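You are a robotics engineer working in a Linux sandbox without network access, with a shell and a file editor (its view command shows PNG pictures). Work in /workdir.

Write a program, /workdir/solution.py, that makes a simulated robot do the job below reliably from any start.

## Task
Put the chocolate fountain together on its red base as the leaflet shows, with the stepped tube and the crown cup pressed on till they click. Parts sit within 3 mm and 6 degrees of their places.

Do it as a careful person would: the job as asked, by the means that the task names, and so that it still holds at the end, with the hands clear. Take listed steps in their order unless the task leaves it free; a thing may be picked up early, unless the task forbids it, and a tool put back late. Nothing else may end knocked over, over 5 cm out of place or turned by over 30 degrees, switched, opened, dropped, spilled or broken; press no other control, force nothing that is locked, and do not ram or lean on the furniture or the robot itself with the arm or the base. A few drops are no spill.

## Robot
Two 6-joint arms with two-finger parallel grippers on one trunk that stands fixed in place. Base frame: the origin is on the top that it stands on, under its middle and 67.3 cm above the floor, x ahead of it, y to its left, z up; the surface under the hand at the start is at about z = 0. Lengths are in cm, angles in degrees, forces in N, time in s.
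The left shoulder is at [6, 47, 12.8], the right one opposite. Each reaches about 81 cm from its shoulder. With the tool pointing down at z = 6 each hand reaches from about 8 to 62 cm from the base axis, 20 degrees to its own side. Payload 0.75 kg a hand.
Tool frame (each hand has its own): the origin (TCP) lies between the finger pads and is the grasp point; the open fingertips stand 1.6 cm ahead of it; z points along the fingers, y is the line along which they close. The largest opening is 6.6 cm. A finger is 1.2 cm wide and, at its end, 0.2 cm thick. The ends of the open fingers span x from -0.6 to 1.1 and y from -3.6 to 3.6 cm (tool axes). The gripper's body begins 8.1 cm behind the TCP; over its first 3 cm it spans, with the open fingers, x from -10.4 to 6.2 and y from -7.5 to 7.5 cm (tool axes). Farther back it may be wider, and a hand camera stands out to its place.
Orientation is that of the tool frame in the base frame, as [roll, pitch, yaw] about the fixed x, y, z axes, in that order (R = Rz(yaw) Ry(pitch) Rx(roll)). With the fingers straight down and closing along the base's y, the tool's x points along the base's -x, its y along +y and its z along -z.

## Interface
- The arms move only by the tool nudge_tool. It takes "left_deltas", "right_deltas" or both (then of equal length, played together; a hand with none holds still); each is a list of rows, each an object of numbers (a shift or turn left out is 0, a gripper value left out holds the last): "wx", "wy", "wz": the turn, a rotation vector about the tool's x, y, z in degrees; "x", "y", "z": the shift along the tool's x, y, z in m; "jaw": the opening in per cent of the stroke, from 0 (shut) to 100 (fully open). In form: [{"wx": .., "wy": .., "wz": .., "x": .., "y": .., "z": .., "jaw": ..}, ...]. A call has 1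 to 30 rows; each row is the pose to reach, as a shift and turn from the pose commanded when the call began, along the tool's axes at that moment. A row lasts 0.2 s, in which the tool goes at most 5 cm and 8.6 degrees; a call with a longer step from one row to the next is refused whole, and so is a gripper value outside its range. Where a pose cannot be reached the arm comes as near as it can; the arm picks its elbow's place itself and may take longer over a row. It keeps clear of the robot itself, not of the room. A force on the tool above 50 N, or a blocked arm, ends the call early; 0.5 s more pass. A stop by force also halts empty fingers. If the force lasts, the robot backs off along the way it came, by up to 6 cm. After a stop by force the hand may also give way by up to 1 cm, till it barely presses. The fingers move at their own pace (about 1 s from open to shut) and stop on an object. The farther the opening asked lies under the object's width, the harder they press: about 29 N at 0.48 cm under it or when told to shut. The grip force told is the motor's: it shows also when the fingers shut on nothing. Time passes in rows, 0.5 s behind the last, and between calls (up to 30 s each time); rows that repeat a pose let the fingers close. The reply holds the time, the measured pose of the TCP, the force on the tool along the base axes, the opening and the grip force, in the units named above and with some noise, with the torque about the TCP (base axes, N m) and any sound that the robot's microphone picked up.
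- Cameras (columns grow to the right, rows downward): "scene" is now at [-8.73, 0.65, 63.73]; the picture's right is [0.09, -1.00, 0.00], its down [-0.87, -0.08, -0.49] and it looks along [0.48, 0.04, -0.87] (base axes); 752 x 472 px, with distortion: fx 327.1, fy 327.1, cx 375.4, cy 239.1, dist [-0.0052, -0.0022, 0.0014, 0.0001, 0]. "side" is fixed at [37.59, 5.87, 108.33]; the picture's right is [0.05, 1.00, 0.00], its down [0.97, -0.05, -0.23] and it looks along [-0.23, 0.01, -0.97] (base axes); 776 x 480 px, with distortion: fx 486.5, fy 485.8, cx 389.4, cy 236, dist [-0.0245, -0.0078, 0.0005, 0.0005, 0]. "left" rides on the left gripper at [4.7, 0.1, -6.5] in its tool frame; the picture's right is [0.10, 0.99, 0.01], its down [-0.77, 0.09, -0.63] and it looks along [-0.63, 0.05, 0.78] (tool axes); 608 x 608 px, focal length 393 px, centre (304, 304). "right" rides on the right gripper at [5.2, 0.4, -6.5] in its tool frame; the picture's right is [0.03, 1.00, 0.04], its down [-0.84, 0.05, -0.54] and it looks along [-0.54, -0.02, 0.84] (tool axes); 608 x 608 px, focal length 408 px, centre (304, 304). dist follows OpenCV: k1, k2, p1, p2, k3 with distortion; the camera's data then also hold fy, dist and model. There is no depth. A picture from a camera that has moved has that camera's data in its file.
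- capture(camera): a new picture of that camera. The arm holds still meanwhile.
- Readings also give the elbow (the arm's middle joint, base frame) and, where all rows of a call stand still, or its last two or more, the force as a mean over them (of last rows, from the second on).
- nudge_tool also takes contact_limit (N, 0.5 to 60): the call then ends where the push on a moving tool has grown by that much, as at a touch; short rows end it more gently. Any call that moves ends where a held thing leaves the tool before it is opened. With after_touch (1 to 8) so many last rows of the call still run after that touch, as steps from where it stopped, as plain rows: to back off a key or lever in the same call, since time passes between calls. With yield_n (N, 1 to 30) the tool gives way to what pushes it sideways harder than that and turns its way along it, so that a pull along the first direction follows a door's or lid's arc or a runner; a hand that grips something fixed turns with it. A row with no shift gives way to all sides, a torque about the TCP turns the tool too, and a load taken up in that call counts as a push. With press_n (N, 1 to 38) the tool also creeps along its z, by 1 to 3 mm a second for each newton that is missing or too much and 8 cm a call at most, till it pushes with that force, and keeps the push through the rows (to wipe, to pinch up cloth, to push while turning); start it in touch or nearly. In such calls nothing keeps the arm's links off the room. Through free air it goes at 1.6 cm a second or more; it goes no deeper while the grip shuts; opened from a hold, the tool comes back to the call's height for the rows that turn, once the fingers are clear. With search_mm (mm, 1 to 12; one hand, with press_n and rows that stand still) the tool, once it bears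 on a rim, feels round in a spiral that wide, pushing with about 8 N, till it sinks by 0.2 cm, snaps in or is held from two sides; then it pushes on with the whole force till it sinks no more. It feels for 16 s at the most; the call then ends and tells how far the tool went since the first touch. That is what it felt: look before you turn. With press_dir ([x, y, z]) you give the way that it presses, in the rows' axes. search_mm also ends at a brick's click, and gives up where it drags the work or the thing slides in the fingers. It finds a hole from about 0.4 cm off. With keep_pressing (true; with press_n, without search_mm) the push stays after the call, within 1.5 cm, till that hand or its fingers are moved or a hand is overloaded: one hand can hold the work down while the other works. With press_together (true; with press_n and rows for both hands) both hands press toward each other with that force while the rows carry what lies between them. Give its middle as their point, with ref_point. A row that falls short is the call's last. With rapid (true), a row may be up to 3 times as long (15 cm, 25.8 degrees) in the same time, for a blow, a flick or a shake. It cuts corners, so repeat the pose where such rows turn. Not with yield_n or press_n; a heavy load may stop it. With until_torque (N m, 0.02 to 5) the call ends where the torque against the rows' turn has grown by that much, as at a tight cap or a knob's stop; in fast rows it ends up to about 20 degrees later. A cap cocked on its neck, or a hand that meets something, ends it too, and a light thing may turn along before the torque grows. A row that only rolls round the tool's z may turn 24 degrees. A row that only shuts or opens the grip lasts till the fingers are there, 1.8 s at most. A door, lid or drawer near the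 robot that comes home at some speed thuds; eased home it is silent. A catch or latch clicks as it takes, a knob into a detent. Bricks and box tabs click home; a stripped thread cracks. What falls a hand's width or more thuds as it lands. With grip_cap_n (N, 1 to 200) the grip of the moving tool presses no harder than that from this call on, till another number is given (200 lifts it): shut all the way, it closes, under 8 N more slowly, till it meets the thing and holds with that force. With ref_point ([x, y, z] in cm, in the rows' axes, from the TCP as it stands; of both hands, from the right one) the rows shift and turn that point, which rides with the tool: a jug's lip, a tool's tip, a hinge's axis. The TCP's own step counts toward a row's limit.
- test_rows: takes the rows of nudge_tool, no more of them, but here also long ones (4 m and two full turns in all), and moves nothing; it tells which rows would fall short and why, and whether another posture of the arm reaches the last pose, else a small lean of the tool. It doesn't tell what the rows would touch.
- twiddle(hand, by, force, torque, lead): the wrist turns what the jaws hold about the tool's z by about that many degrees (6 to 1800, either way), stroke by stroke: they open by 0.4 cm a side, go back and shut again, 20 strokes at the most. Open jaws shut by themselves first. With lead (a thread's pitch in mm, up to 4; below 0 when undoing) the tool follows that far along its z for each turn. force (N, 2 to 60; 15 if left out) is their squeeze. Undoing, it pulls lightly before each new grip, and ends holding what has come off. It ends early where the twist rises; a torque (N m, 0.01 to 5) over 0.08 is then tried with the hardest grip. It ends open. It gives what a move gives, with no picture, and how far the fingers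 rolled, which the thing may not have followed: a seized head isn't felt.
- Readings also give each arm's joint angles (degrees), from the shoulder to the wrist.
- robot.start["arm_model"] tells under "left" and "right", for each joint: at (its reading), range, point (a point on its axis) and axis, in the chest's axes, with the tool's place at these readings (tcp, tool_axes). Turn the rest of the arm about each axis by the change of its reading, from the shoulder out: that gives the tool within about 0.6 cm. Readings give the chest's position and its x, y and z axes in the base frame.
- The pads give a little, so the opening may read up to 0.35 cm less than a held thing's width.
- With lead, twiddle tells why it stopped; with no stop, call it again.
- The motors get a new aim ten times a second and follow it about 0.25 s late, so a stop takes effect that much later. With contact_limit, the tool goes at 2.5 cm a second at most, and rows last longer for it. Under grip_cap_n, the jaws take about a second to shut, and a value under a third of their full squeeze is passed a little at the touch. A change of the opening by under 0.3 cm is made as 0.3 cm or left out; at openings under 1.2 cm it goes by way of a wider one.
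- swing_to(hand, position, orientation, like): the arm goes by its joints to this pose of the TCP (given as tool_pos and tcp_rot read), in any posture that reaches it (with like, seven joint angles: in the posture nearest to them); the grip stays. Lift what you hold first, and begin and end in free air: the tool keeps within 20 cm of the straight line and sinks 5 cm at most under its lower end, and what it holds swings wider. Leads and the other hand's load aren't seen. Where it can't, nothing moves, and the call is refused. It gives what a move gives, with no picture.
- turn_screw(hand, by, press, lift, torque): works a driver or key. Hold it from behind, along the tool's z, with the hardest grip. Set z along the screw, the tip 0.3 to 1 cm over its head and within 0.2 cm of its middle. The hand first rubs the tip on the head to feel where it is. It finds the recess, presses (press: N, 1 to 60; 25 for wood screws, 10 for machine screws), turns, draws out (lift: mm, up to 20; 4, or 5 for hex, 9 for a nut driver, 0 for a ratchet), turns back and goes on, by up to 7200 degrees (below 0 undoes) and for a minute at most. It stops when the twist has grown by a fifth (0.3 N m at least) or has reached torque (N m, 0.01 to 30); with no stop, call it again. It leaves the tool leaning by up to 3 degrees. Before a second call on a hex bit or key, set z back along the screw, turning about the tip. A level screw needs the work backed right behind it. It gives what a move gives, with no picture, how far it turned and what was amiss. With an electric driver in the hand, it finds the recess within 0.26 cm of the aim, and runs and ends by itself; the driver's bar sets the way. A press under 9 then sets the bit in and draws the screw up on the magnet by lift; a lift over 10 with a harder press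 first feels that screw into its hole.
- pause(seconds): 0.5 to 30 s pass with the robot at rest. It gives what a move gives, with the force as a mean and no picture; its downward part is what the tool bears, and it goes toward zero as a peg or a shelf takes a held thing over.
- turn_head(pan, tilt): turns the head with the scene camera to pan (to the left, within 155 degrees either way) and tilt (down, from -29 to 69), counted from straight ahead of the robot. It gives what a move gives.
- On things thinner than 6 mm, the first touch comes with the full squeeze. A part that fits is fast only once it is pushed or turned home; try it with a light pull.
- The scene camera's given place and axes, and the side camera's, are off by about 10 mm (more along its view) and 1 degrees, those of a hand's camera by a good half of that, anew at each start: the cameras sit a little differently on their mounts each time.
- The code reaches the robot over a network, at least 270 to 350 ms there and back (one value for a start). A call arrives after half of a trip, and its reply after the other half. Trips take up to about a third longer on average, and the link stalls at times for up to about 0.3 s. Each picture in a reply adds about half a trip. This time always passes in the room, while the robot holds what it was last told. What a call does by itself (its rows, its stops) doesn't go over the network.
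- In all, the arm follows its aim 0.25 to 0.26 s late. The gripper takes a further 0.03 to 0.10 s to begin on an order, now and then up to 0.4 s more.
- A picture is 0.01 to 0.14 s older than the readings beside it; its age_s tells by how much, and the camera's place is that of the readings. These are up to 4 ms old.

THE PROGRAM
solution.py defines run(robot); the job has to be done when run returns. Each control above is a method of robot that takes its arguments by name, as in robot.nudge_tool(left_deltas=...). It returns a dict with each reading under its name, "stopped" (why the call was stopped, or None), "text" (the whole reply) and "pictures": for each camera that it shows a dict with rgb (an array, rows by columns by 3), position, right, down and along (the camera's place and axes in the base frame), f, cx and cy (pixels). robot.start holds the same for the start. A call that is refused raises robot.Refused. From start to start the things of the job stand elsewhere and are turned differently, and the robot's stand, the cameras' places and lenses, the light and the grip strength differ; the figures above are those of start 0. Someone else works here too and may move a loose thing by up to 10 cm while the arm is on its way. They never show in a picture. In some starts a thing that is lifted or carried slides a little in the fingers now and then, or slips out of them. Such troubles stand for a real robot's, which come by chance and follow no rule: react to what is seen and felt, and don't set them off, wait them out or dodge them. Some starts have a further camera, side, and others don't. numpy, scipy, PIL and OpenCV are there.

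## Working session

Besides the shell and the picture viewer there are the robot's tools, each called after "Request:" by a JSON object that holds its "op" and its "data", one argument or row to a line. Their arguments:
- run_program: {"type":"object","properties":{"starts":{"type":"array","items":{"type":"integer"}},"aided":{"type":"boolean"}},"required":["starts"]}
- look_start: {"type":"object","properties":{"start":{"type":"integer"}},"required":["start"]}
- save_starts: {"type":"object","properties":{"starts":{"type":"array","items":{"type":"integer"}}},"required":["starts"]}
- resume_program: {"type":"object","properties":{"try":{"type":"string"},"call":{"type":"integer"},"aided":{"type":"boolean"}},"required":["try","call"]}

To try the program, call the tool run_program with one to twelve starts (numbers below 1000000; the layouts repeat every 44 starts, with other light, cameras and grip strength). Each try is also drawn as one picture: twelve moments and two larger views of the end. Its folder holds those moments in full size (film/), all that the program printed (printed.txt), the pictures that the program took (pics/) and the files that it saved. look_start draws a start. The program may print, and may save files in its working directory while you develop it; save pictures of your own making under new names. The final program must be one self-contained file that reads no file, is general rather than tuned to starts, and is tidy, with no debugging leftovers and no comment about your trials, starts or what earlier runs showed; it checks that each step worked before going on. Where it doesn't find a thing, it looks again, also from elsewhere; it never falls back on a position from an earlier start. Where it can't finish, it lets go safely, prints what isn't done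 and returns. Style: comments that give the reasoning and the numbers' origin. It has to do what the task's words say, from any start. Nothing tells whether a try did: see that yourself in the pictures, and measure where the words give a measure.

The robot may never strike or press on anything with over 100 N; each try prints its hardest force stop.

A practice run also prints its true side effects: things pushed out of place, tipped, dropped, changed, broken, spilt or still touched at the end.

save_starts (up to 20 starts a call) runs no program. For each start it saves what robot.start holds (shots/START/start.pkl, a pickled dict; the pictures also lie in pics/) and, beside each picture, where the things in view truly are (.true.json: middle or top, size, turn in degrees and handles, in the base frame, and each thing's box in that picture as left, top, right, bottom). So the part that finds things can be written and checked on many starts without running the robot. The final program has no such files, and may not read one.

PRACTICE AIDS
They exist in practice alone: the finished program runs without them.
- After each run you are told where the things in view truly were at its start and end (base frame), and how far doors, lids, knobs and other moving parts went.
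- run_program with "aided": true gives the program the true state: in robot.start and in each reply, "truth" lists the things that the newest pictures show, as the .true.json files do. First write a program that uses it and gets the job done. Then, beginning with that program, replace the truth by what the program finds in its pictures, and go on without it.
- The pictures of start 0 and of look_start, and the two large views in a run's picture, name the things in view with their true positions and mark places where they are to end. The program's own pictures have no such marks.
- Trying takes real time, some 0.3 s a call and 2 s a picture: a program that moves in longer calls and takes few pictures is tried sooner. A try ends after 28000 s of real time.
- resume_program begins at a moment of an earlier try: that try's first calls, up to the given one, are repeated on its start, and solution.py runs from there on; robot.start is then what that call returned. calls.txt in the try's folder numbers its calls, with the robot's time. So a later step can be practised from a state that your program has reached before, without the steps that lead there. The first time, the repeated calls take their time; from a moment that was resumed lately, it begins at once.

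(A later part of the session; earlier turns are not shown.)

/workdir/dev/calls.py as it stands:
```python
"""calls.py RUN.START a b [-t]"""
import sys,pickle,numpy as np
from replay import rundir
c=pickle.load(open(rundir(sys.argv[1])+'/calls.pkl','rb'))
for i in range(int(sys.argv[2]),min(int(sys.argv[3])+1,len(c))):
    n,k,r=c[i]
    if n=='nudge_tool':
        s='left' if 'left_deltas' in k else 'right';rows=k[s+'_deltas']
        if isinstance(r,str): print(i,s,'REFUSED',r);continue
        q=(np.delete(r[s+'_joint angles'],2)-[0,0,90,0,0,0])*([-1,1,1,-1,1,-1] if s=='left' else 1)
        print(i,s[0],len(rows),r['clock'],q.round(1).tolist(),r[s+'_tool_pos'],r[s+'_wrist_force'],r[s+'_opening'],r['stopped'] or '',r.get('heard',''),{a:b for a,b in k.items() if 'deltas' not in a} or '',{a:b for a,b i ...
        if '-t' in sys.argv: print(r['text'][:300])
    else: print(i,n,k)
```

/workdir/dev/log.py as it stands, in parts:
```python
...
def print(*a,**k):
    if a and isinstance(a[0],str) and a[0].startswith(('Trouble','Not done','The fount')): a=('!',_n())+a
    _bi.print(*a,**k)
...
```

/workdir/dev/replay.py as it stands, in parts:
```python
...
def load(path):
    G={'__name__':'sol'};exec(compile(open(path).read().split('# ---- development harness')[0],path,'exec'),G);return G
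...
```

```bash
cd /workdir; for s in 0 2 5 7 8 18 28 35; do echo "--- $s"; grep '^!' runs/020_start$s/log.txt | cut -c1-110 | uniq | head -6; grep pressed runs/020_start$s/log.txt | cut -c1-80; done; for s in 8; do grep -v '^    [a-z]*.*ERR' runs/020_start$s/log.txt | sed -n '/== auger guide/,$p' | cut -c1-150; done
```

```text
--- 0
! 657 Trouble: the auger guide is not seen on its seat.
! 749 Trouble: the auger guide is not before the fingers.
! 795 Trouble: neither arm gets at the auger guide.
! 795 Trouble: the auger guide does not get home.
! 795 Not done: auger guide.
 pressed 388 24 False [0.29 0.93 0.13] [-1.3 -5.4 24.2] 3.23
 pressed 389 31 True [0.53 1.19 0.07] [-1.7 -9.4 32.3] 3.23
 pressed 596 24 True [-0.11 -0.55 -0.01] [-0.9  1.9 25.6] 4.59
--- 2
! 114 Trouble: the auger is not where it was.
! 165 Trouble: the auger is not where it was.
! 217 Trouble: the auger is not where it was.
! 268 Trouble: the auger is not where it was.
! 320 Trouble: the auger is not where it was.
! 372 Trouble: the auger is not where it was.
--- 5
! 429 Trouble: the right arm stopped short: row 1 (row 1: the arm can't take that pose from this posture; shor
! 685 Trouble: the right arm stopped short: row 1 (row 1: the arm can't take that pose from this posture; shor
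! 687 The fountain is put together.
 pressed 359 24 True [ 0.14  0.25 -0.01] [-1.5 -4.7 23. ] 3.34
 pressed 524 24 True [-0.21 -0.46 -2.47] [-1.1  1.2 15.9] 4.33
--- 7
! 662 Trouble: the auger guide is not before the fingers.
! 786 Trouble: the auger guide is nowhere to be seen.
! 788 Not done: auger guide.
 pressed 386 24 True [-0.06  0.56 -0.  ] [-7.1 -9.5 23. ] 3.29
 pressed 580 24 True [-0.27 -0.42  0.02] [-1.6 -1.4 25.9] 4.72
--- 8
! 69 Trouble: the basin is not where it was.
! 706 Trouble: the left arm stopped short: row 1 (row 1: the arm can't take that pose from this posture; short
! 709 The fountain is put together.
 pressed 455 24 False [ 0.12 -1.05  0.09] [-3.3  6.9 22. ] 3.11
 pressed 456 31 True [ 0.03 -1.47 -0.03] [-5.   9.4 30.9] 3.11
 pressed 647 24 True [0.64 0.54 0.01] [-2.1  0.9 22.9] 4.42
--- 18
! 180 Trouble: the wide tube has left the fingers.
! 309 Trouble: the wide tube is not before the fingers.
! 594 Trouble: the small tier is not seen on its seat.
! 596 Trouble: the right arm stopped short: stopped in row 3 (right hand): the held thing left the tool; the c
! 689 Trouble: the small tier is not seen on its seat.
! 824 Trouble: the small tier is nowhere to be seen.
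 pressed 470 24 True [ 0.82  0.61 -0.6 ] [-1.9 -6.6 25. ] 3.28
--- 28
! 125 Trouble: the auger has left the fingers.
! 178 Trouble: neither arm gets at the auger.
! 178 Trouble: the auger does not get home.
! 178 Not done: auger, wide tube, large tier, stepped tube, middle tier, small tier, crown cup, auger guide.
--- 35
! 56 Trouble: the basin is not where it was.
! 376 Trouble: the stepped tube has left the fingers.
! 479 Trouble: the right arm stopped short: row 1 (row 1: the arm can't take that pose from this posture; shor
! 488 Trouble: the right arm stopped short: row 3 (row 3: the arm would meet the robot's body; short by 0.7 cm
! 496 Trouble: the right arm stopped short: row 3 (row 3: the arm would meet the robot's body; short by 1.0 cm
! 504 Trouble: the right arm stopped short: row 3 (row 3: the arm would meet the robot's body; short by 1.0 cm
 pressed 477 24 True [-0.3   0.04 -0.15] [-1.5 -6.3 24.8] 3.03
== auger guide 652 left 40 ease 0.45 [ -50.    8.   40.   30.   86. -155.]  cpu 156
   # 656 l guid 0.57
   # 658 l guid 0.56 guid 0.58
   # 662 l guid 0.58 guid 0.64
 gripped 663 1.82 32.7
   # 664 l guid 0.62
   # 666 l guid 0.59 guid 0.58
 picked 1.9 [ 0.23 -0.01 -0.05  1.57  2.33  0.  ]  ERR [-0.23  0.09 -0.07] t1
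 brought 668 [-68.  24. -33.  30.  54. -40.]
 aimed right True [ 36. -12.  10.  27.  63. -45.] [ -5. -18.   7.]
   # 671 r midd 0.62 smal 0.71 crow 0.60
   # 672 l crow 0.30 guid 0.59 guid 0.63
   # 673 r midd 0.62 smal 0.72 crow 0.61 guid 0.56 guid 0.62
 seen [2.37 0.72 5.19] lean 1.0 F [-1.7  2.6 -0.5] hand [ 0.24 -0.04 -0.06  2.22  3.02]  ERR [ 0.07  0.16 -0.05] t4
   # 676 l crow 0.68 guid 0.55 guid 0.60
   # 677 r midd 0.62 smal 0.69 crow 0.63 guid 0.47 guid 0.67
 seen [-0.04 -0.25  3.69] lean 5.0 F [ 2.2 -6.   1.6] hand [ 0.09 -0.02 -0.03 -1.13 -0.51]  ERR [ 0.06 -0.04 -0.05] t4
    down [-0.11  0.23  3.13] lean 0.4 F [-1.2  6.6 -2.8]
 sunk 678 3.15 [-0.11  0.23  3.13] lean 0.4 F [-1.2  6.6 -2.8]
   # 679 l smal 0.59 crow 0.52 guid 0.66 guid 0.61
   # 680 r midd 0.62 smal 0.68 crow 0.62 guid 0.56 guid 0.56
 seen [-0.17  0.34  3.15] lean 1.7 F [-1.2  6.6 -2.8] hand [ 0.14 -0.02 -0.03 -1.11  0.45]  ERR [ 0.02  0.13 -0.1 ] t2
   # 687 l crow 0.66 guid 0.60 guid 0.59
   # 688 r midd 0.63 smal 0.67 crow 0.65 guid 0.49 guid 0.68
 seen [ 0.08 -0.01  3.22] lean 0.9 F [-1.3  5.3 -2.4] hand [ 0.13 -0.02 -0.03 -1.16  0.26]  ERR [ 0.09  0.21 -0.13] t1
    down [-0.01  0.17  2.74] lean 0.3 F [-0.9  5.3 -1.8]
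    down [-0.07 -0.12  2.29] lean 0.3 F [-0.3 -0.5  2. ]
    down [-0.11 -0.16  1.67] lean 0.2 F [ 1.3 -7.9  1.8]
    down [0.08 0.05 1.33] lean 0.3 F [ 2.6 -6.3  2. ]
    down [-0.01  0.02  1.08] lean 0.1 F [ 1.4 -6.1  1.4]
    down [ 0.03 -0.01  0.58] lean 0.2 F [ 2.5 -6.8  3. ]
    down [ 0.02 -0.02  0.25] lean 0.2 F [ 2.6 -6.8  1.8]
    down [0.07 0.01 0.26] lean 0.2 F [ 2.  -4.8  1. ]
    down [0.05 0.03 0.25] lean 0.2 F [ 2.4 -4.8  3. ]
    down [-0.09  0.05  0.24] lean 0.2 F [-1.5  4.4  1.5]
    down [-0.06  0.03  0.2 ] lean 0.2 F [-2.3  5.4  0. ]
    down [-0.   -0.09  0.22] lean 0.4 F [ 1.9 -1.   4. ]
    down [ 0.   -0.06  0.22] lean 0.1 F [-1.7  6.4  0.2]
    down [0.01 0.04 0.23] lean 0.2 F [ 2.3 -6.6  3.8]
 STALL 702 0.2 [0.01 0.04 0.23] lean 0.2 F [ 2.3 -6.6  3.8]
   # 703 l smal 0.69 crow 0.66 guid 0.93 guid 0.91
   # 704 r midd 0.59 smal 0.67 crow 0.68
 seen [-0.07  0.01  0.27] lean 1.0 F [ 2.3 -6.6  3.8] hand [ 0.1  -0.01 -0.04 -0.25  0.59]  ERR [-0.04  0.19 -0.09] t1
! 706 Trouble: the left arm stopped short: row 1 (row 1: the arm can't take that pose from this posture; short by 0.0 cm and 6.0 degrees).
! 709 The fountain is put together.
```

```bash
cd /workdir && python3 dev/calls.py 20.8 700 709 | cut -c1-200; python3 - <<'EOF'
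import pickle
c=pickle.load(open('runs/020_start8/calls.pkl','rb'))
print(c[705][1],c[706][1])
import numpy as np
np.set_printoptions(precision=1,suppress=True)
for s in (8,5,0):
  OV,SN=pickle.load(open(f'runs/020_start{s}/extra.pkl','rb'))
  for k,v in SN.items(): print(s,k,v['part'],*[a['aim']-a['joints'] for a in v['arms'].values()])
EOF
```

```text
700 l 1 1284.2 [-70.8, 24.9, -27.2, 32.2, 49.1, -43.1] [33.82, -8.55, 26.43] [1.9, -1.0, 4.0] 1.82    
701 l 1 1285.4 [-70.7, 24.9, -27.3, 31.8, 49.2, -42.5] [33.84, -8.53, 26.43] [-1.7, 6.4, 0.2] 1.82    
702 l 2 1286.7 [-70.8, 24.9, -27.4, 31.7, 49.5, -42.2] [33.84, -8.45, 26.44] [2.3, -6.6, 3.8] 1.82    
703 capture {'camera': 'left'}
704 capture {'camera': 'right'}
705 l 2 1289.3 [-70.7, 24.9, -27.2, 31.7, 49.3, -43.7] [33.85, -8.48, 26.39] [-0.9, 3.5, 21.0] 1.82    
706 l 1 1291.2 [-70.7, 24.9, -27.3, 32.0, 49.4, -43.9] [33.88, -8.45, 26.44] [1.0, -0.4, 0.7] 4.03    {'left hand out of reach, approached as far as the arm can': "row 1 (row 1: the arm can't take tha
707 l 30 1298.2 [-7.4, -29.4, 6.0, 3.7, 85.0, -4.6] [33.39, 44.74, 36.26] [2.4, -0.3, 2.4] 4.03  thud  
708 l 3 1299.8 [-2.2, -34.2, 7.8, 1.3, 89.1, -1.1] [30.08, 46.51, 36.56] [3.3, 0.2, 2.0] 4.03    
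709 r 16 1304.0 [-3.2, -30.1, -4.3, 3.9, 99.1, -2.9] [29.39, -46.97, 40.7] [0.3, 0.2, -2.6] 6.61    
{'left_deltas': [{'x': 0.019865596563143982, 'y': -0.0011391111424087618, 'z': 0.016817153065419265, 'wx': -0.5053844640249575, 'wy': 2.8437786984388933, 'wz': -0.3644935740144058}, {'x': 0.04025318607189767, 'y': -0.0017582496677209392, 'z': 0.03282057855115381, 'wx': -1.0636517336380622, 'wy': 5.685455718722225, 'wz': -0.7547149339358474}]} {'left_deltas': [{'x': 0.0, 'y': 3.552713678800501e-17, 'z': -1.7763568394002505e-17, 'wx': -6.053152408316777e-15, 'wy': -8.56006224989567e-15, 'wz': -6.800280720287541e-16, 'jaw': 61.580454320652656}]}
8 6 base [-2.3  0.2 -0.5  2.   0.7 -1.4] [ 1.5 -0.1  0.  -1.4  0.3  1. ]
8 66 basin [-1.8 -0.2  0.   1.4  0.4 -1.3] [ 1.7  0.2 -0.4 -1.8  0.7  1. ]
8 69 basin [-0.1  0.7  0.3 -0.1  0.   0.5] [ 1.7  0.2 -0.4 -1.8  0.7  1. ]
8 190 basin [ 0.1 -1.7  0.6 -0.5 -0.1  0.1] [ 0.1  0.5  0.2  0.3 -0.3 -0.8]
8 246 auger [-0.2  0.6  0.3 -0.4 -0.2 -0.2] [-0.  -1.2 -0.5  0.3  0.1 -0.3]
8 322 wide tube [ 0.1 -1.1  0.2  0.2  0.2  0.1] [-0.2  0.3  0.3  0.3 -0.3  0. ]
8 381 large tier [-0.  -1.2  0.2 -0.8  0.1  0.1] [ 0.   0.3  0.4  0.  -0.3  0. ]
8 461 stepped tube [ 0.  -7.2 -1.8 -3.4  1.6 -4. ] [-0.3  0.2  0.7 -0.2 -0.7 -0.1]
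8 528 middle tier [ 1.8 -4.  -3.2 -4.3  3.2 -2.2] [-0.2 -0.9  0.2  0.8 -0.  -1. ]
8 581 small tier [  0.6  -2.3 -10.8  -3.    5.7   2.5] [-0.  -0.9 -0.7 -0.3  0.2  0.4]
8 652 crown cup [-0.6 -5.2 -1.5  2.3 -0.3  0.8] [ 0.2  0.6  0.2  0.2 -0.3 -0.5]
8 706 auger guide [ 0.  -1.2 -0.5  0.  -0.1  0. ] [ 0.3  0.5  0.3  0.2 -0.3 -0.3]
5 6 base [-2.4  0.7 -0.5  2.1  0.5 -1.4] [ 2.3 -0.1 -0.1 -1.8 -0.1  1.2]
5 60 basin [-2.4  0.1 -0.5  1.8  0.7 -1.8] [ 2.3 -0.1  0.  -2.2  0.3  1.4]
5 102 basin [-0.  -1.4 -0.3 -0.5  0.3  0.3] [ 0.2  0.6  0.1  0.  -0.3  0.2]
5 149 auger [-0.2  0.8  0.3 -0.8 -0.2  0.2] [-0.4 -0.9 -1.1  0.5  0.1 -0.6]
5 243 wide tube [ 0.1 -0.9  0.   0.7  0.3 -0.5] [-0.   0.2  0.3  0.6 -0.4 -0.1]
5 299 large tier [-0.  -1.2 -0.  -0.8  0.2  0.7] [-0.1  0.1  0.4 -0.1 -0.4  0.1]
5 364 stepped tube [-0.2  0.6 -0.4 -0.2 -0.3  0.1] [ 0.1 -3.2 -1.8  2.6  1.3  2.2]
5 429 middle tier [-0.3  0.6  0.1  0.1 -0.3 -0.2] [ 0.  -0.9 -0.5  0.  -0.1  0. ]
5 482 small tier [ 0.1 -0.8 -1.1 -0.4  0.3  0.3] [-0.2  0.7 -7.1 -0.1  5.2  1.5]
5 529 crown cup [-0.3  0.4 -0.4 -0.  -0.5 -0.3] [ 0.4 -3.3 -1.7 -0.8 -0.4 -0.1]
5 585 auger guide [ 0.  -1.2 -0.3 -0.   0.2  0.2] [-0.5 -1.2 -0.9  2.  -0.7 -1.4]
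5 617 auger guide [ 0.4  0.7 -0.1 -0.3 -0.2  0.4] [-0.2 -2.9 -1.4  0.7 -0.8 -1. ]
5 685 auger guide [ 0.2  0.6 -0.2 -0.6 -0.   0.1] [ 0.  -0.7 -0.5  0.  -0.1  0. ]
0 6 base [-3.4  0.2 -0.2  2.7  0.3 -2.3] [ 0.5  0.9 -0.3 -0.3  0.6  0.3]
0 53 basin [-2.6  0.3 -0.7  2.1  0.6 -1.5] [ 0.8  0.1  0.1 -0.7  0.3 -0. ]
0 129 basin [-0.1  0.9 -1.  -0.5  0.4 -0.4] [-0.4 -1.5 -0.6  0.7  0.2 -0.4]
0 190 auger [-0.   0.4  0.  -0.1 -1.1  0.1] [-0.4 -1.6 -0.5  0.8 -0.4 -0.1]
0 270 wide tube [ 0.4  0.9  0.  -0.6  0.2  0.2] [-0.3 -1.3 -0.1  0.6  0.2 -0.2]
0 327 large tier [ 0.2 -0.7  0.1 -1.1 -0.3  1. ] [-0.8 -0.3  0.1  0.9 -1.  -0.8]
0 394 stepped tube [ 0.8  0.5 -0.1 -1.1 -0.7  1. ] [ 0.6 -5.5 -2.2 -3.3  1.7 -1.6]
0 480 middle tier [ 0.2  0.7  0.2 -0.8 -0.6  0.6] [ 1.1 -5.5 -2.3 -3.8  1.6 -0.9]
0 537 small tier [ 0.6  1.  -0.4 -1.2  0.   1.1] [ 1.7 -4.3 -3.9 -4.2  2.  -1. ]
0 601 crown cup [-0.4 -3.6 -3.   1.  -0.1  1.6] [-0.  -4.7 -1.6 -5.   0.8 -2. ]
0 657 auger guide [-1.2 -4.6 -2.5  2.5 -0.4  1.2] [ 0.2 -3.5 -3.7  0.2  0.5 -1.7]
0 742 auger guide [ 0.3 -4.  -3.1 -0.5 -0.1  2.4] [ 2.  -3.7 -3.6 -3.6  1.3 -0.4]
0 751 auger guide [10.7 -0.  -2.4 -9.3 -1.8  6.7] [ 2.9 -1.2 -9.  -5.   3.1 -2.7]
0 795 auger guide [ 7.7  0.6 -1.7 -7.7 -0.4  5. ] [-12.5  -0.1  -3.6  12.    1.5  -8. ]
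```

```bash
cd /workdir && wc -l src/* && cat src/a_head.py src/e_arm.py
```

```text
  145 src/a_head.py
  143 src/b_shapes.py
  118 src/c_belief.py
  206 src/d_vision.py
  204 src/e_arm.py
  131 src/f_room.py
  138 src/g_cell.py
  163 src/h_survey.py
  120 src/i_plan.py
  105 src/j_scout.py
  316 src/k_job.py
 1789 total
"""Puts the chocolate fountain together on its red base.

The parts fit with about half a millimetre of play, while the arms and cameras are read a centimetre and
some degrees wrong. So one Kalman filter holds all that is unknown (the faults of arms and cameras, the size
of the set, the place of each part), and every picture corrects it by matching the parts' outlines to its edges.
Each part is picked up, measured in the fingers, threaded down over the tower and checked where it sits.

Lengths are in cm, joint angles in degrees, small corrections in radians; poses are 4 x 4 matrices.
"""
from collections import namedtuple
from contextlib import contextmanager
from copy import copy
from itertools import product

import cv2
import numpy as np
from numpy.linalg import inv, norm
from scipy import ndimage
from scipy.spatial import cKDTree
from scipy.spatial.transform import Rotation

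X, Y, Z = 0, 1, 2
UP = np.array([0.0, 0.0, 1.0])


class Trouble(Exception):
    """A step did not work out; the message tells what was seen or felt."""


# ---------------------------------------------------------------------------------------------- geometry

def shift(offset):
    offset = np.asarray(offset, float)
    pose = np.tile(np.eye(4), offset.shape[:-1] + (1, 1))
    pose[..., :3, 3] = offset
    return pose


def lift(height):
    return shift(np.multiply.outer(height, UP))


def turn(axis, degrees):
    angle = np.radians(degrees)
    i, j = (axis + 1) % 3, (axis + 2) % 3
    pose = np.tile(np.eye(4), np.shape(angle) + (1, 1))
    pose[..., i, i] = pose[..., j, j] = np.cos(angle)
    pose[..., j, i] = np.sin(angle)
    pose[..., i, j] = -np.sin(angle)
    return pose


def rigid(six):
    """The pose for a shift (first three numbers) and a rotation vector (last three)."""
    pose = np.eye(4)
    pose[:3, :3] = cv2.Rodrigues(np.array(six[3:], float))[0]
    pose[:3, 3] = six[:3]
    return pose


def six_of(pose):
    return np.r_[pose[:3, 3], Rotation.from_matrix(pose[:3, :3]).as_rotvec()]


def apply(pose, points):
    """Points (n, 3) or one point, moved by a pose or by a stack of poses."""
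    points = np.asarray(points, float)
    moved = np.atleast_2d(points) @ np.swapaxes(pose[..., :3, :3], -1, -2) + pose[..., None, :3, 3]
    return moved if points.ndim > 1 else moved[..., 0, :]


def lean(pose):
    """The angle between a pose's z and the vertical."""
    return np.degrees(np.arccos(np.clip(pose[..., 2, 2], -1, 1)))


def bearing(vector):
    return np.degrees(np.arctan2(vector[..., Y], vector[..., X]))


def ring(radius, height, count):
    angle = np.arange(count) * 2 * np.pi / count
    return np.c_[radius * np.cos(angle), radius * np.sin(angle), np.full(count, height)]


# -------------------------------------------------------------------------------------------- kinematics

# From robot.start["arm_model"], with the upper arm upright and the forearm level: the shoulder's place, the
# way to the elbow, and the lengths from elbow to wrist and from wrist to TCP.
SHOULDER = {"left": np.array([6.0, 47.0, 12.8]), "right": np.array([6.0, -47.0, 12.8])}
UPPER_ARM = np.array([5.955, 0.0, 30.0])
FOREARM, HAND = 30.0, 19.97
JOINT_AXES = (Z, Y, Y, X, Y, X)
JOINT_LOW = np.array([-175.0, -104, -88, -175, 6, -175])
JOINT_HIGH = np.array([175.0, 70, 88, 175, 126, 175])
SWEEP = np.array([1, 1, 0.9, 0.35, 0.5, 0.3])  # about how far the hand goes for a degree of each joint
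FLANGE = shift([HAND, 0, 0]) @ turn(Y, 90)
# The robot counts the elbow from 90 degrees, and the left arm's three rolling joints the other way round.
JOINT_ZERO = np.array([0.0, 0, 90, 0, 0, 0])
JOINT_SIGN = {"left": np.array([-1.0, 1, 1, -1, 1, -1]), "right": np.ones(6)}


def links(side, joints):
    """The pose of each link in the one before it."""
    none = np.zeros(3)
    offsets = (SHOULDER[side], none, UPPER_ARM, [FOREARM, 0, 0], none, none)
    return [shift(offset) @ turn(axis, joints[..., i]) for i, (offset, axis) in enumerate(zip(offsets, JOINT_AXES))]


def skeleton(side, joints):
    """The elbow's place and the tool's pose, as the robot would read them."""
    waist, upper, fore, roll, bend, wrist = links(side, joints)
    elbow = waist @ upper @ fore
    return elbow[..., :3, 3], elbow @ roll @ bend @ wrist @ FLANGE


def forward(side, joints):
    return skeleton(side, joints)[1]


def inverse(side, tool):
    """Joint angles for tool poses; NaN beyond reach. The wrist is always bent to the same side, because the
    robot cannot follow rows through the posture in which it is straight."""
    wrist = tool @ inv(FLANGE)
    span = wrist[..., :3, 3] - SHOULDER[side]
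    reach, upper = norm(span, axis=-1), norm(UPPER_ARM)
    crook = np.arctan2(UPPER_ARM[X], UPPER_ARM[Z])
    with np.errstate(invalid="ignore"):
        at_shoulder = np.arccos((upper ** 2 + reach ** 2 - FOREARM ** 2) / (2 * upper * reach))
        at_elbow = np.arccos((upper ** 2 + FOREARM ** 2 - reach ** 2) / (2 * upper * FOREARM))
    waist = bearing(span)
    shoulder = np.degrees(np.arccos(span[..., Z] / reach) - at_shoulder - crook)
    elbow = np.degrees(np.pi / 2 - at_elbow + crook)
    rest = turn(Y, -shoulder - elbow) @ turn(Z, -waist) @ wrist
    roll = np.arctan2(rest[..., 1, 0], -rest[..., 2, 0])
    pitch = np.arccos(np.clip(rest[..., 0, 0], -1, 1))
    twist = np.arctan2(rest[..., 0, 1], rest[..., 0, 2])
    return np.stack([waist, shoulder, elbow, *np.degrees([roll, pitch, twist])], -1)


def leeway(joints):
    """Degrees left to the nearest end stop; negative where the posture is impossible."""
    return np.nan_to_num(np.minimum(joints - JOINT_LOW, JOINT_HIGH - joints).min(-1), nan=-99)


# -------------------------------------------------------------------------------------------------- arms

STROKE = 6.65  # opening at 100 per cent
SLOP = [0.03] * 3 + [0.0012] * 3  # what the faults of the links leave unexplained at the tool
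CREEP = [0.03, 0.06, 0.03, 0.008, 0.02, 0.01]  # by how much a part shifts and turns in the fingers in one move


class Arm:
    """One arm: where its tool truly is, and moves that allow for the friction in its joints."""

    def __init__(self, robot, side, belief, readings):
        self.robot, self.side, self.belief, self.readings = robot, side, belief, readings
        # The arm's foot stands some millimetres off; each joint's zero is off, the wrist's by degrees.
        self.faults = []
        for axis, zero in zip(JOINT_AXES, (0.7, 0.5, 0.6, 2.0, 2.0, 2.0)):
            spread = np.array([0.05] * 3 + [0.001] * 3 if self.faults else [0.35, 0.35, 0.15, 0.003, 0.003, 0])
            spread[3 + axis] = np.radians(zero)
            self.faults.append(belief.add(spread))
        self.slop = belief.add(SLOP)
        self.mount_fault = belief.add([0.02] * 3 + [0.002] * 3)
        self.joints = self.read_joints()
        self.mount = inv(forward(side, self.joints)) @ camera_pose(readings["pictures"][side])
        self.aim = self.joints.copy()
        self.stick = np.zeros(6)  # where each joint's aim lies in its band of friction, from -1 to 1
        self.grip = None  # the grip in which it holds a part
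        self.heard_snap = False

    def read(self, name):
        return np.array(self.readings[f"{self.side}_{name}"], float)

    @property
    def opening(self):
        return float(self.read("opening"))

    @property
    def held(self):
        return self.grip and self.grip.part

    def read_joints(self):
        """The joint angles, worked out from the tool's pose, which is read more finely than they are."""
        rough = (np.delete(self.read("joint angles"), 2) - JOINT_ZERO) * JOINT_SIGN[self.side]
        tool = shift(self.read("tool_pos"))
        tool[:3, :3] = Rotation.from_euler("xyz", self.read("tcp_rot"), degrees=True).as_matrix()
        fine = inverse(self.side, tool)
        return fine if abs(fine - rough).max() < 2 else rough

    def chain(self, joints=None):
        parts = links(self.side, self.joints if joints is None else joints)
        return [item for pair in zip(parts, self.faults) for item in pair] + [FLANGE, self.slop]

    def camera_chain(self):
        return self.chain() + [self.mount_fault, self.mount]

    @property
    def pose(self):
        return self.belief.pose(self.chain())

    @property
    def posture(self):
        """The true joint angles."""
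        zeros = [self.belief.mean[block][3 + axis] for block, axis in zip(self.faults, JOINT_AXES)]
        return self.joints + np.degrees(zeros)

    @property
    def in_hand(self):
        return inv(self.pose) @ self.held.pose

    @property
    def load(self):
        """Balls that cover what the hand holds, in tool axes."""
        return moved_balls(self.in_hand, part_balls(self.held)) if self.held else None

    def solve(self, tool, near):
        """Joint angles that truly bring the tool to a pose, worked out from the posture `near`."""
        joints = near
        for _ in range(4):
            fault = inv(self.belief.pose(self.chain(joints))) @ forward(self.side, joints)
            joints = inverse(self.side, tool @ fault)
            if np.isnan(joints).any():
                break
        if leeway(joints) < 0.5:
            raise Trouble(f"the {self.side} arm does not reach there")
        return joints

    def friction(self, joints):
        """How far each joint sags from its aim, and how far the aim has to lead for it to move. Both were
        measured in slow steps up and down; the shoulder's grow with the torque that it bears."""
        elbow, tool = skeleton(self.side, np.r_[0, joints[1:]])
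        out = np.array([elbow[X], (tool @ inv(FLANGE))[X, 3], tool[X, 3]]) - SHOULDER[self.side][X]
        torque = out @ [0.117, 0.112, 0.039]
        return (np.array([0, 0.08 + 0.113 * torque, 0.48, 0, 0.12, 0]),
                np.array([0.11, 0.3 + 0.055 * abs(torque), 0.45, 0.2, 0.28, 0.2]))

    def note(self, reply):
        self.readings.update(reply)
        before, self.joints = self.joints, self.read_joints()
        self.belief.renew(self.slop, SLOP, keep=np.exp(-norm(self.joints - before) / 60))
        self.heard_snap |= any(sound in str(reply.get("heard")) for sound in ("snap", "click"))
        amiss = reply["stopped"] or next((reply[key] for key in reply if "out of reach" in key), None)
        if amiss:
            self.aim_here()
        if self.held:
            part = self.held
            self.belief.loosen(part.block, CREEP)
            if "left the tool" in str(amiss) or self.opening < max(0.4 * self.grip.width, self.grip.width - 0.8):
                self.grip = None
                part.forget()
                raise Trouble(f"the {part.name} has left the fingers")
        if amiss:
            raise Trouble(f"the {self.side} arm stopped short: {amiss}")

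    def aim_here(self):
        """Rows count from the robot's last aim. Where it has chosen that itself, it is where the arm stands."""
        self.aim, self.stick = self.joints - self.friction(self.joints)[0], np.zeros(6)

    def send(self, aims, opening=None, **options):
        """Plays a list of joint aims as rows; steps too long for a row (5 cm, 8.6 degrees) are halved."""
        waiting, aims = list(aims), [self.aim]
        while waiting:
            step = six_of(inv(forward(self.side, aims[-1])) @ forward(self.side, waiting[0]))
            if norm(step[:3]) > 4.8 or np.degrees(norm(step[3:])) > 8.3:
                waiting.insert(0, (aims[-1] + waiting[0]) / 2)
            else:
                aims.append(waiting.pop(0))
        for first in range(1, len(aims), 30):
            batch, rows = aims[first:first + 30], []
            for aim in batch:
                step = six_of(inv(forward(self.side, self.aim)) @ forward(self.side, aim))
                values = np.r_[step[:3] / 100, np.degrees(step[3:])].tolist()
                rows.append(dict(zip(("x", "y", "z", "wx", "wy", "wz"), values)))
                if opening is not None:
                    rows[-1]["jaw"] = float(np.clip(100 * opening / STROKE, 0, 100))
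            try:
                reply = self.robot.nudge_tool(**{f"{self.side}_deltas": rows}, **options)
            except self.robot.Refused as refusal:
                raise Trouble(f"the {self.side} arm refused a move: {refusal}") from None
            self.aim = batch[-1].copy()
            self.note(reply)

    def set_jaws(self, opening, **options):
        self.send([self.aim], opening, **options)

    def follow(self, path):
        """Leads the joints through a list of angles. Each aim runs ahead by the joint's friction; on a change of
        direction only most of the band is crossed, since falling short is mended more easily than overshooting."""
        sag, band = self.friction(self.joints)
        lead = self.aim - self.joints + sag - 0.8 * self.stick * band
        start, last, stick, aims = self.joints, self.joints, self.stick, []
        for joints in path:
            stick = np.where(abs(joints - last) > 0.04, np.sign(joints - last), stick)
            sag, band = self.friction(joints)
            aims.append(joints + lead - sag + 0.8 * stick * band)
            last = joints
        pushed = np.clip(self.stick + (aims[-1] - self.aim) / (0.8 * band), -1, 1)
        self.send(aims)
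        self.stick = np.where(abs(self.joints - start) > 0.04, stick, pushed)

    def sweep(self, route, pace):
        """Goes from posture to posture by the joints, in rows of about `pace` cm, setting off and ending gently."""
        path = []
        for first, last in zip([self.joints] + route, route):
            count = int(norm((last - first) * SWEEP) / pace) + 1
            path += [first + (last - first) * share for share in np.r_[(np.arange(count) + 0.5) / count, 1]]
        self.follow(path)

    def line(self, tool, pace):
        """Joint angles along the straight way to a pose, `pace` cm (or 2 * pace degrees) apart."""
        start = self.pose
        way = six_of(inv(start) @ tool)
        count = int(max(norm(way[:3]), np.degrees(norm(way[3:])) / 2) / pace) + 1
        path = [self.joints]
        for share in np.arange(1, count + 1) / count:
            path.append(self.solve(start @ rigid(way * share), path[-1]))
        return path[1:]

    def glide(self, tool, pace=2.0):
        self.follow(self.line(tool, pace))

    def settle(self, tool, within, point=np.zeros(3), tries=6):
        """Corrects until a point of the tool is `within` its place sideways, and within twice that in height."""
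        for _ in range(tries):
            miss = apply(self.pose, point) - apply(tool, point)
            if norm(miss * [1, 1, 0.5]) < within:
                break
            self.glide(tool, 0.8)

    def push_down(self, force):
        """Presses straight down for three seconds."""
        try:
            self.send([self.aim] * 15, press_n=force, press_dir=(-self.pose[Z, :3]).tolist())
        finally:
            self.aim_here()

    def relax(self):
        """Takes all push off the tool, so that nothing springs away when the fingers open."""
        self.send([self.joints - self.friction(self.joints)[0]])
        self.stick = np.zeros(6)

    def let_go(self, opening, back):
        self.grip, self.heard_snap = None, False
        self.set_jaws(opening)
        self.glide(self.pose @ lift(-back), 1.0)
```

```bash
cd /workdir && cat src/k_job.py
```

```text
# ---------------------------------------------------------------------------------------------- lowering

# Heights of a part's foot over its seat at which it has to find its way over or into something.
GATES = {BASIN: (1.65,), AUGER: (1.7,), WIDE: (17.2, 1.35), LARGE: (2.3,), STEPPED: (9.0, 1.05),
         MIDDLE: (7.0, 3.8), SMALL: (3.3,), CROWN: (1.05,), GUIDE: (2.6,)}
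SLIDE = [0.4, 0.08, 0.4, 0.04, 0.15, 0.05]  # how far a part may slide and swing between the fingertips


class Descent:
    """Lowers the part in a hand straight down to a place, which is given as a chain."""

    def __init__(self, cell, arm, place):
        self.cell, self.arm, self.part, self.place = cell, arm, arm.held, place
        self.twist = 0.0

    @property
    def offset(self):
        return (self.part.pose - self.cell.belief.pose(self.place))[:3, 3]

    @property
    def height(self):
        return self.offset[Z]

    def tool(self, height):
        return lift(height) @ self.cell.belief.pose(self.place) @ turn(Z, self.twist) @ inv(self.arm.in_hand)

    def observe(self):
        """Measures part and tower with both hands' cameras: the holding hand's tells if the part has slid, the
        other one's where the holding hand truly is."""
        cell, part, seen = self.cell, self.part, False
        for arm in (self.arm, cell.other(self.arm)):
            view = cell.look(arm.side)
            cell.measure(view, *cell.tower())
            seen |= cell.track(view, part, *((self.arm.slop, np.multiply(SLOP, 6)) if seen else (part.block, SLIDE)))
        return seen

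    def centre(self, height, within):
        for _ in range(3):
            self.arm.settle(self.tool(height), within, self.arm.in_hand[:3, 3])
            if self.observe() and norm(self.offset[:2]) < 1.3 * within:
                break

    def rise(self, goal):
        for height in np.arange(goal, self.height, -1.5)[::-1]:
            self.arm.glide(self.tool(height), 0.5)

    def sink(self, goal, step, patience):
        """Goes down by steps until the part is at a height or stays held up. The arm pushes with about 10 N for
        each cm that it lags, so when held up it presses on only a little, and rubs round in a widening spiral."""
        mark, stalls = self.height, 0
        while self.height > goal and stalls < patience:
            rub = shift(apply(turn(Z, 135 * stalls), [0.035 * stalls, 0, 0]))
            self.arm.glide(rub @ self.tool(max(self.height - (0.06 if stalls else step), goal - 0.2)), 0.6 * step)
            mark, stalls = (self.height, 0) if self.height < mark - 0.15 else (mark, stalls + 1)

    def lower(self, goal, step):
        """Sinks to a height. A part that is held up is lifted and centred anew; the auger is also turned, in case
        its socket has missed the corners of the pin."""
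        for twist in (0, 15, -15, 30, -30, 45):
            if twist:
                self.twist = twist * self.part.keyed
                self.centre(self.height + 0.6, 0.07)
            self.sink(goal, step, patience=7)
            self.observe()
            if self.height < goal + 0.2:
                return
        raise Trouble(f"the {self.part.name} is held up {self.height:.1f} cm over its seat")

    def thread(self):
        """Takes the part down through its gates to the seat."""
        gates = np.multiply(GATES[self.part.name], self.cell.belief.stretch()[Z, Z])
        for gate, goal in zip(gates, [*(gates[:-1] - 1), 0.2]):
            if self.height > gate:
                self.lower(gate + 0.8, step=1.0)
                self.centre(gate + 0.5, 0.07)
            if self.height > goal:
                self.lower(goal, step=0.4)


# ----------------------------------------------------------------------------------------------- the job

CLICKING = (STEPPED, CROWN)
PLAY = [0.05, 0.05, 0.03, 0.004, 0.004, 0]  # how a part that is home may stand off its seat
ASKEW = [0.15, 0.15, 0.6, 0.06, 0.06, 0]  # and one that is not


@contextmanager
def reported():
    """Tells of a trouble and goes on."""
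    try:
        yield
    except Trouble as trouble:
        print(f"Trouble: {trouble}.")


class Job(Scout):
    """Builds the tower, part by part."""

    def __init__(self, robot):
        super().__init__(robot)
        self.clicked = set()

    def over_seat(self, part, height=0.0):
        """What a part sits on, and the pose on that of its seat or of a gate."""
        below, seat = SEATS[part.name]
        return self.parts[below], lift((seat + height) * self.belief.stretch()[Z, Z])

    def seat(self, part):
        below, anchor = self.over_seat(part)
        return below.pose @ anchor

    def headroom(self, part):
        """How far over its seat a part has to be to clear the tower."""
        return max(other.pose[Z, 3] + other.height for other in self.tower(part)) + 2.5 - self.seat(part)[Z, 3]

    def is_home(self, part):
        """Within the task's 3 mm and 6 degrees, with a margin for the cameras' error, and clicked if it clicks."""
        if part not in self.tower() or part.name in CLICKING and part not in self.clicked:
            return False
        offset = inv(self.seat(part)) @ part.pose
        return norm(offset[:3, 3]) < 0.27 and lean(offset) < 4.5

    def reach_for(self, part):
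        """Brings a hand before a part and looks closely. The move is planned anew if the part lies otherwise."""
        for allowed_turn in (15, 30, 180):
            expected, move = part.pose, Planner(self, part).next_move(self.seat(part), self.headroom(part))
            self.park(self.other(move.arm))
            move.arm.set_jaws(move.grip.opening)
            self.travel(move.arm, move.hover)
            view = self.look(move.arm.side)
            self.measure(view, *self.tower())
            if not part.support:
                poses = [lift(-self.table) @ expected]
                if 45 < lean(expected) < 135:  # from afar, the two ends of a lying part look much alike
                    middle = shift(apply(poses[0], UP * part.height / 2))
                    poses.append(middle @ turn(Z, 180) @ inv(middle) @ poses[0])
                self.choose(part, [guess for pose in poses for guess in guesses_at(part, pose, 0.7)], [view], 0.38)
                if not part.known:
                    raise Trouble(f"the {part.name} is not where it was")
            change = inv(expected) @ part.pose
            turned = bearing(change[:3, X])
            if norm(change[:3, 3]) < 1.5 and lean(change) < 10 and abs(turned) <= allowed_turn:
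                return move._replace(spin=move.spin - turned)
        raise Trouble(f"the looks at the {part.name} do not agree")

    def pick(self, move):
        arm, grip, part = move.arm, move.grip, move.grip.part
        for back, within in ((2.5, 0.3), (0, 0.1)):
            tool = grip.tool(part.pose, move.spin) @ lift(-back)
            arm.glide(tool, 1.0)
            arm.settle(tool, within, PINCH)
            if not self.track(self.look(arm.side), part, part.block, [0.5, 0.5, 0, 0, 0, 0.05]) and back:
                part.forget()
                raise Trouble(f"the {part.name} is not before the fingers")
        arm.settle(grip.tool(part.pose, move.spin), 0.12, PINCH)
        arm.set_jaws(0)
        if not -0.45 < arm.opening - grip.width < 0.2:  # the pads give by up to 0.35
            part.forget()
            raise Trouble(f"the fingers closed to {arm.opening} cm, which does not fit the {part.name}")
        on_table = not part.support
        part.put(arm, grip.in_hand, [0.2, 0.05, 0.2, 0.04, 0.08, 0.2 * part.keyed],
                 lift(-grip.height) @ turn(Z, -move.spin))
        arm.grip = grip
        self.measure(self.look(arm.side), part)
        if on_table:
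            arm.glide(lift(RISE) @ arm.pose, 1.0)
            self.track(self.look(arm.side), part, part.block, SLIDE)

    def bring(self, arm, poses, height):
        """Carries the part in a hand to a height over the easiest of some poses, and gives that pose."""
        self.park(self.other(arm))
        ways = approaches(self.room(arm), poses @ inv(arm.in_hand), arm.grip.opening, height)
        if not len(ways.ease):
            raise Trouble(f"the {arm.held.name} cannot be brought there as it lies in the fingers")
        best = np.argmax(ways.ease * nearness(ways.postures[:, -1], arm.posture))
        self.travel(arm, ways.postures[best, -1])
        return poses[ways.index[best]]

    def watch(self, descent):
        """Brings the free hand's camera to the side. The holding hand's camera judges distance badly, so the free
        one should look across its line of sight, along the way that its fingers close."""
        arm, part, helper = descent.arm, descent.part, self.other(descent.arm)
        tools = [descent.tool(descent.height / 2), descent.tool(0), descent.tool(0) @ lift(-HOVER)]
        swept = arm_balls(arm.side, np.array([arm.posture] + [arm.solve(tool, arm.joints) for tool in tools]),
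                          STROKE, arm.load)
        room = self.room(helper)
        room.balls = np.vstack([room.balls, *(balls.reshape(-1, 4) + [0, 0, 0, 2] for balls in swept)])
        target = apply(self.seat(part), min(self.headroom(part) / 2, 7) * UP)

        def crosswise(places):
            sight = (places - target)[:, :2]
            return 0.3 + abs(sight @ tools[1][:2, Y]) / norm(sight, axis=1)

        slope = {BASIN: 55, AUGER: 40, WIDE: 40}.get(part.name, 20)  # it has to see over the basin's rim
        helper.set_jaws(STROKE)
        self.aim_camera(helper, room, target, 20, slope, crosswise)
        self.track_tower(self.look(helper.side))

    def is_threaded(self, part):
        offset = (inv(self.seat(part)) @ part.pose)[:3, 3]
        return norm(offset[:2]) < 2 and offset[Z] < self.headroom(part) - 1.5

    def descent(self, arm, pose):
        """The descent to the seat of the part in a hand, turned about its axis as in `pose`."""
        below, anchor = self.over_seat(arm.held)
        return Descent(self, arm, below.chain() + [anchor, turn(Z, bearing((inv(below.pose) @ pose)[:3, X]))])

    def assemble(self, arm):
        """Puts the part in a hand on its seat, and presses it home if it clicks."""
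        part, pose = arm.held, arm.held.pose
        for _ in range(3):
            seat = self.seat(part)
            if not self.is_threaded(part):
                pose = self.bring(arm, seat @ turn(Z, SPINS[::9] if part.keyed else SPINS), self.headroom(part))
            descent = self.descent(arm, pose)
            self.watch(descent)
            if norm((self.seat(part) - seat)[:3, 3]) < 2:
                break
        descent.observe()
        descent.centre(min(descent.height, self.headroom(part) - 1), 0.25)
        descent.thread()
        for force in (24, 31, 38) if part.name in CLICKING else ():  # a push fit takes up to about 28 N
            if not arm.heard_snap:
                arm.push_down(force)
        arm.relax()
        arm.grip = None
        spread = np.add(PLAY, np.multiply([0, 0, 0, 0.01, 0.01, 0.2], part.keyed))
        part.put(*self.over_seat(part), spread, turn(Z, bearing((inv(self.seat(part)) @ part.pose)[:3, X])))

    def set_down(self, arm, spot):
        """Sets the part in a hand down on the table: at the spot or, without one, wherever there is room."""
        part, pose = arm.held, lift(self.table - arm.held.skin[:, Z].min()) @ arm.held.pose
        with reported():
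            if self.is_threaded(part):
                self.descent(arm, part.pose).rise(self.headroom(part))
            spots = np.reshape(Planner(self, part).spots() if spot is None else spot, (-1, 1, 4, 4))
            pose = self.bring(arm, (spots @ turn(Z, SPINS)).reshape(-1, 4, 4), RISE)
            self.track(self.look(arm.side), part, part.block, SLIDE)
        if arm.held:
            descent = Descent(self, arm, [pose])
            descent.sink(1.2, step=1.0, patience=2)
            descent.sink(-1.0, step=0.3, patience=3)
            arm.relax()
            arm.grip = None
            part.put(*guesses_at(part, lift(-self.table) @ pose, 0.5)[0][1:])

    def inspect(self, part):
        """Measures how a part sits on the tower once the fingers are off it."""
        seen = False
        for side in self.arms:
            view = self.look(side)
            self.measure(view, *self.tower(part))
            seen |= self.track(view, part, part.block, ASKEW)
        if not seen:
            part.forget()
            raise Trouble(f"the {part.name} is not seen on its seat")

    def attempt(self, part):
        """Picks a part up and puts it on the tower, or else down again. The hand ends empty and drawn back."""
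        move = self.reach_for(part)
        try:
            with reported():
                self.pick(move)
                if move.spot is None:
                    self.assemble(move.arm)
            if move.arm.held:
                self.set_down(move.arm, move.spot)
        finally:
            if move.arm.heard_snap:
                self.clicked.add(part)
            move.arm.let_go(move.grip.opening, HOVER)
        if part in self.tower():
            self.inspect(part)

    def locate(self, part):
        """Looks for a part if its place is not known. Once handled, it may also have fallen onto the tower."""
        def perches(sought):
            heights = (0, *GATES[part.name]) if sought is part and part.name != BASE else ()
            return [Guess(0.35, *self.over_seat(part, height), ASKEW, turn(Z, spin))
                    for height in heights for spin in part.spins]

        for _ in range(2):
            if not part.known:
                with reported():
                    self.survey(perches)
        if not part.known:
            raise Trouble(f"the {part.name} is nowhere to be seen")

    def install(self, part):
        for _ in range(7):
            self.locate(part)
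            if self.is_home(part):
                return
            with reported():
                self.attempt(part)
        if not self.is_home(part):
            raise Trouble(f"the {part.name} does not get home")

    def work(self):
        self.wake()
        self.locate(self.parts[BASE])
        with reported():
            self.find_pin()
        for name in SEATS:
            self.install(self.parts[name])


def run(robot):
    job = Job(robot)
    with reported():
        job.work()
    for arm in job.arms.values():
        with reported():
            job.park(arm)
    missing = [name for name in SEATS if not job.is_home(job.parts[name])]
    print(f"Not done: {', '.join(missing)}." if missing else "The fountain is put together.")
```

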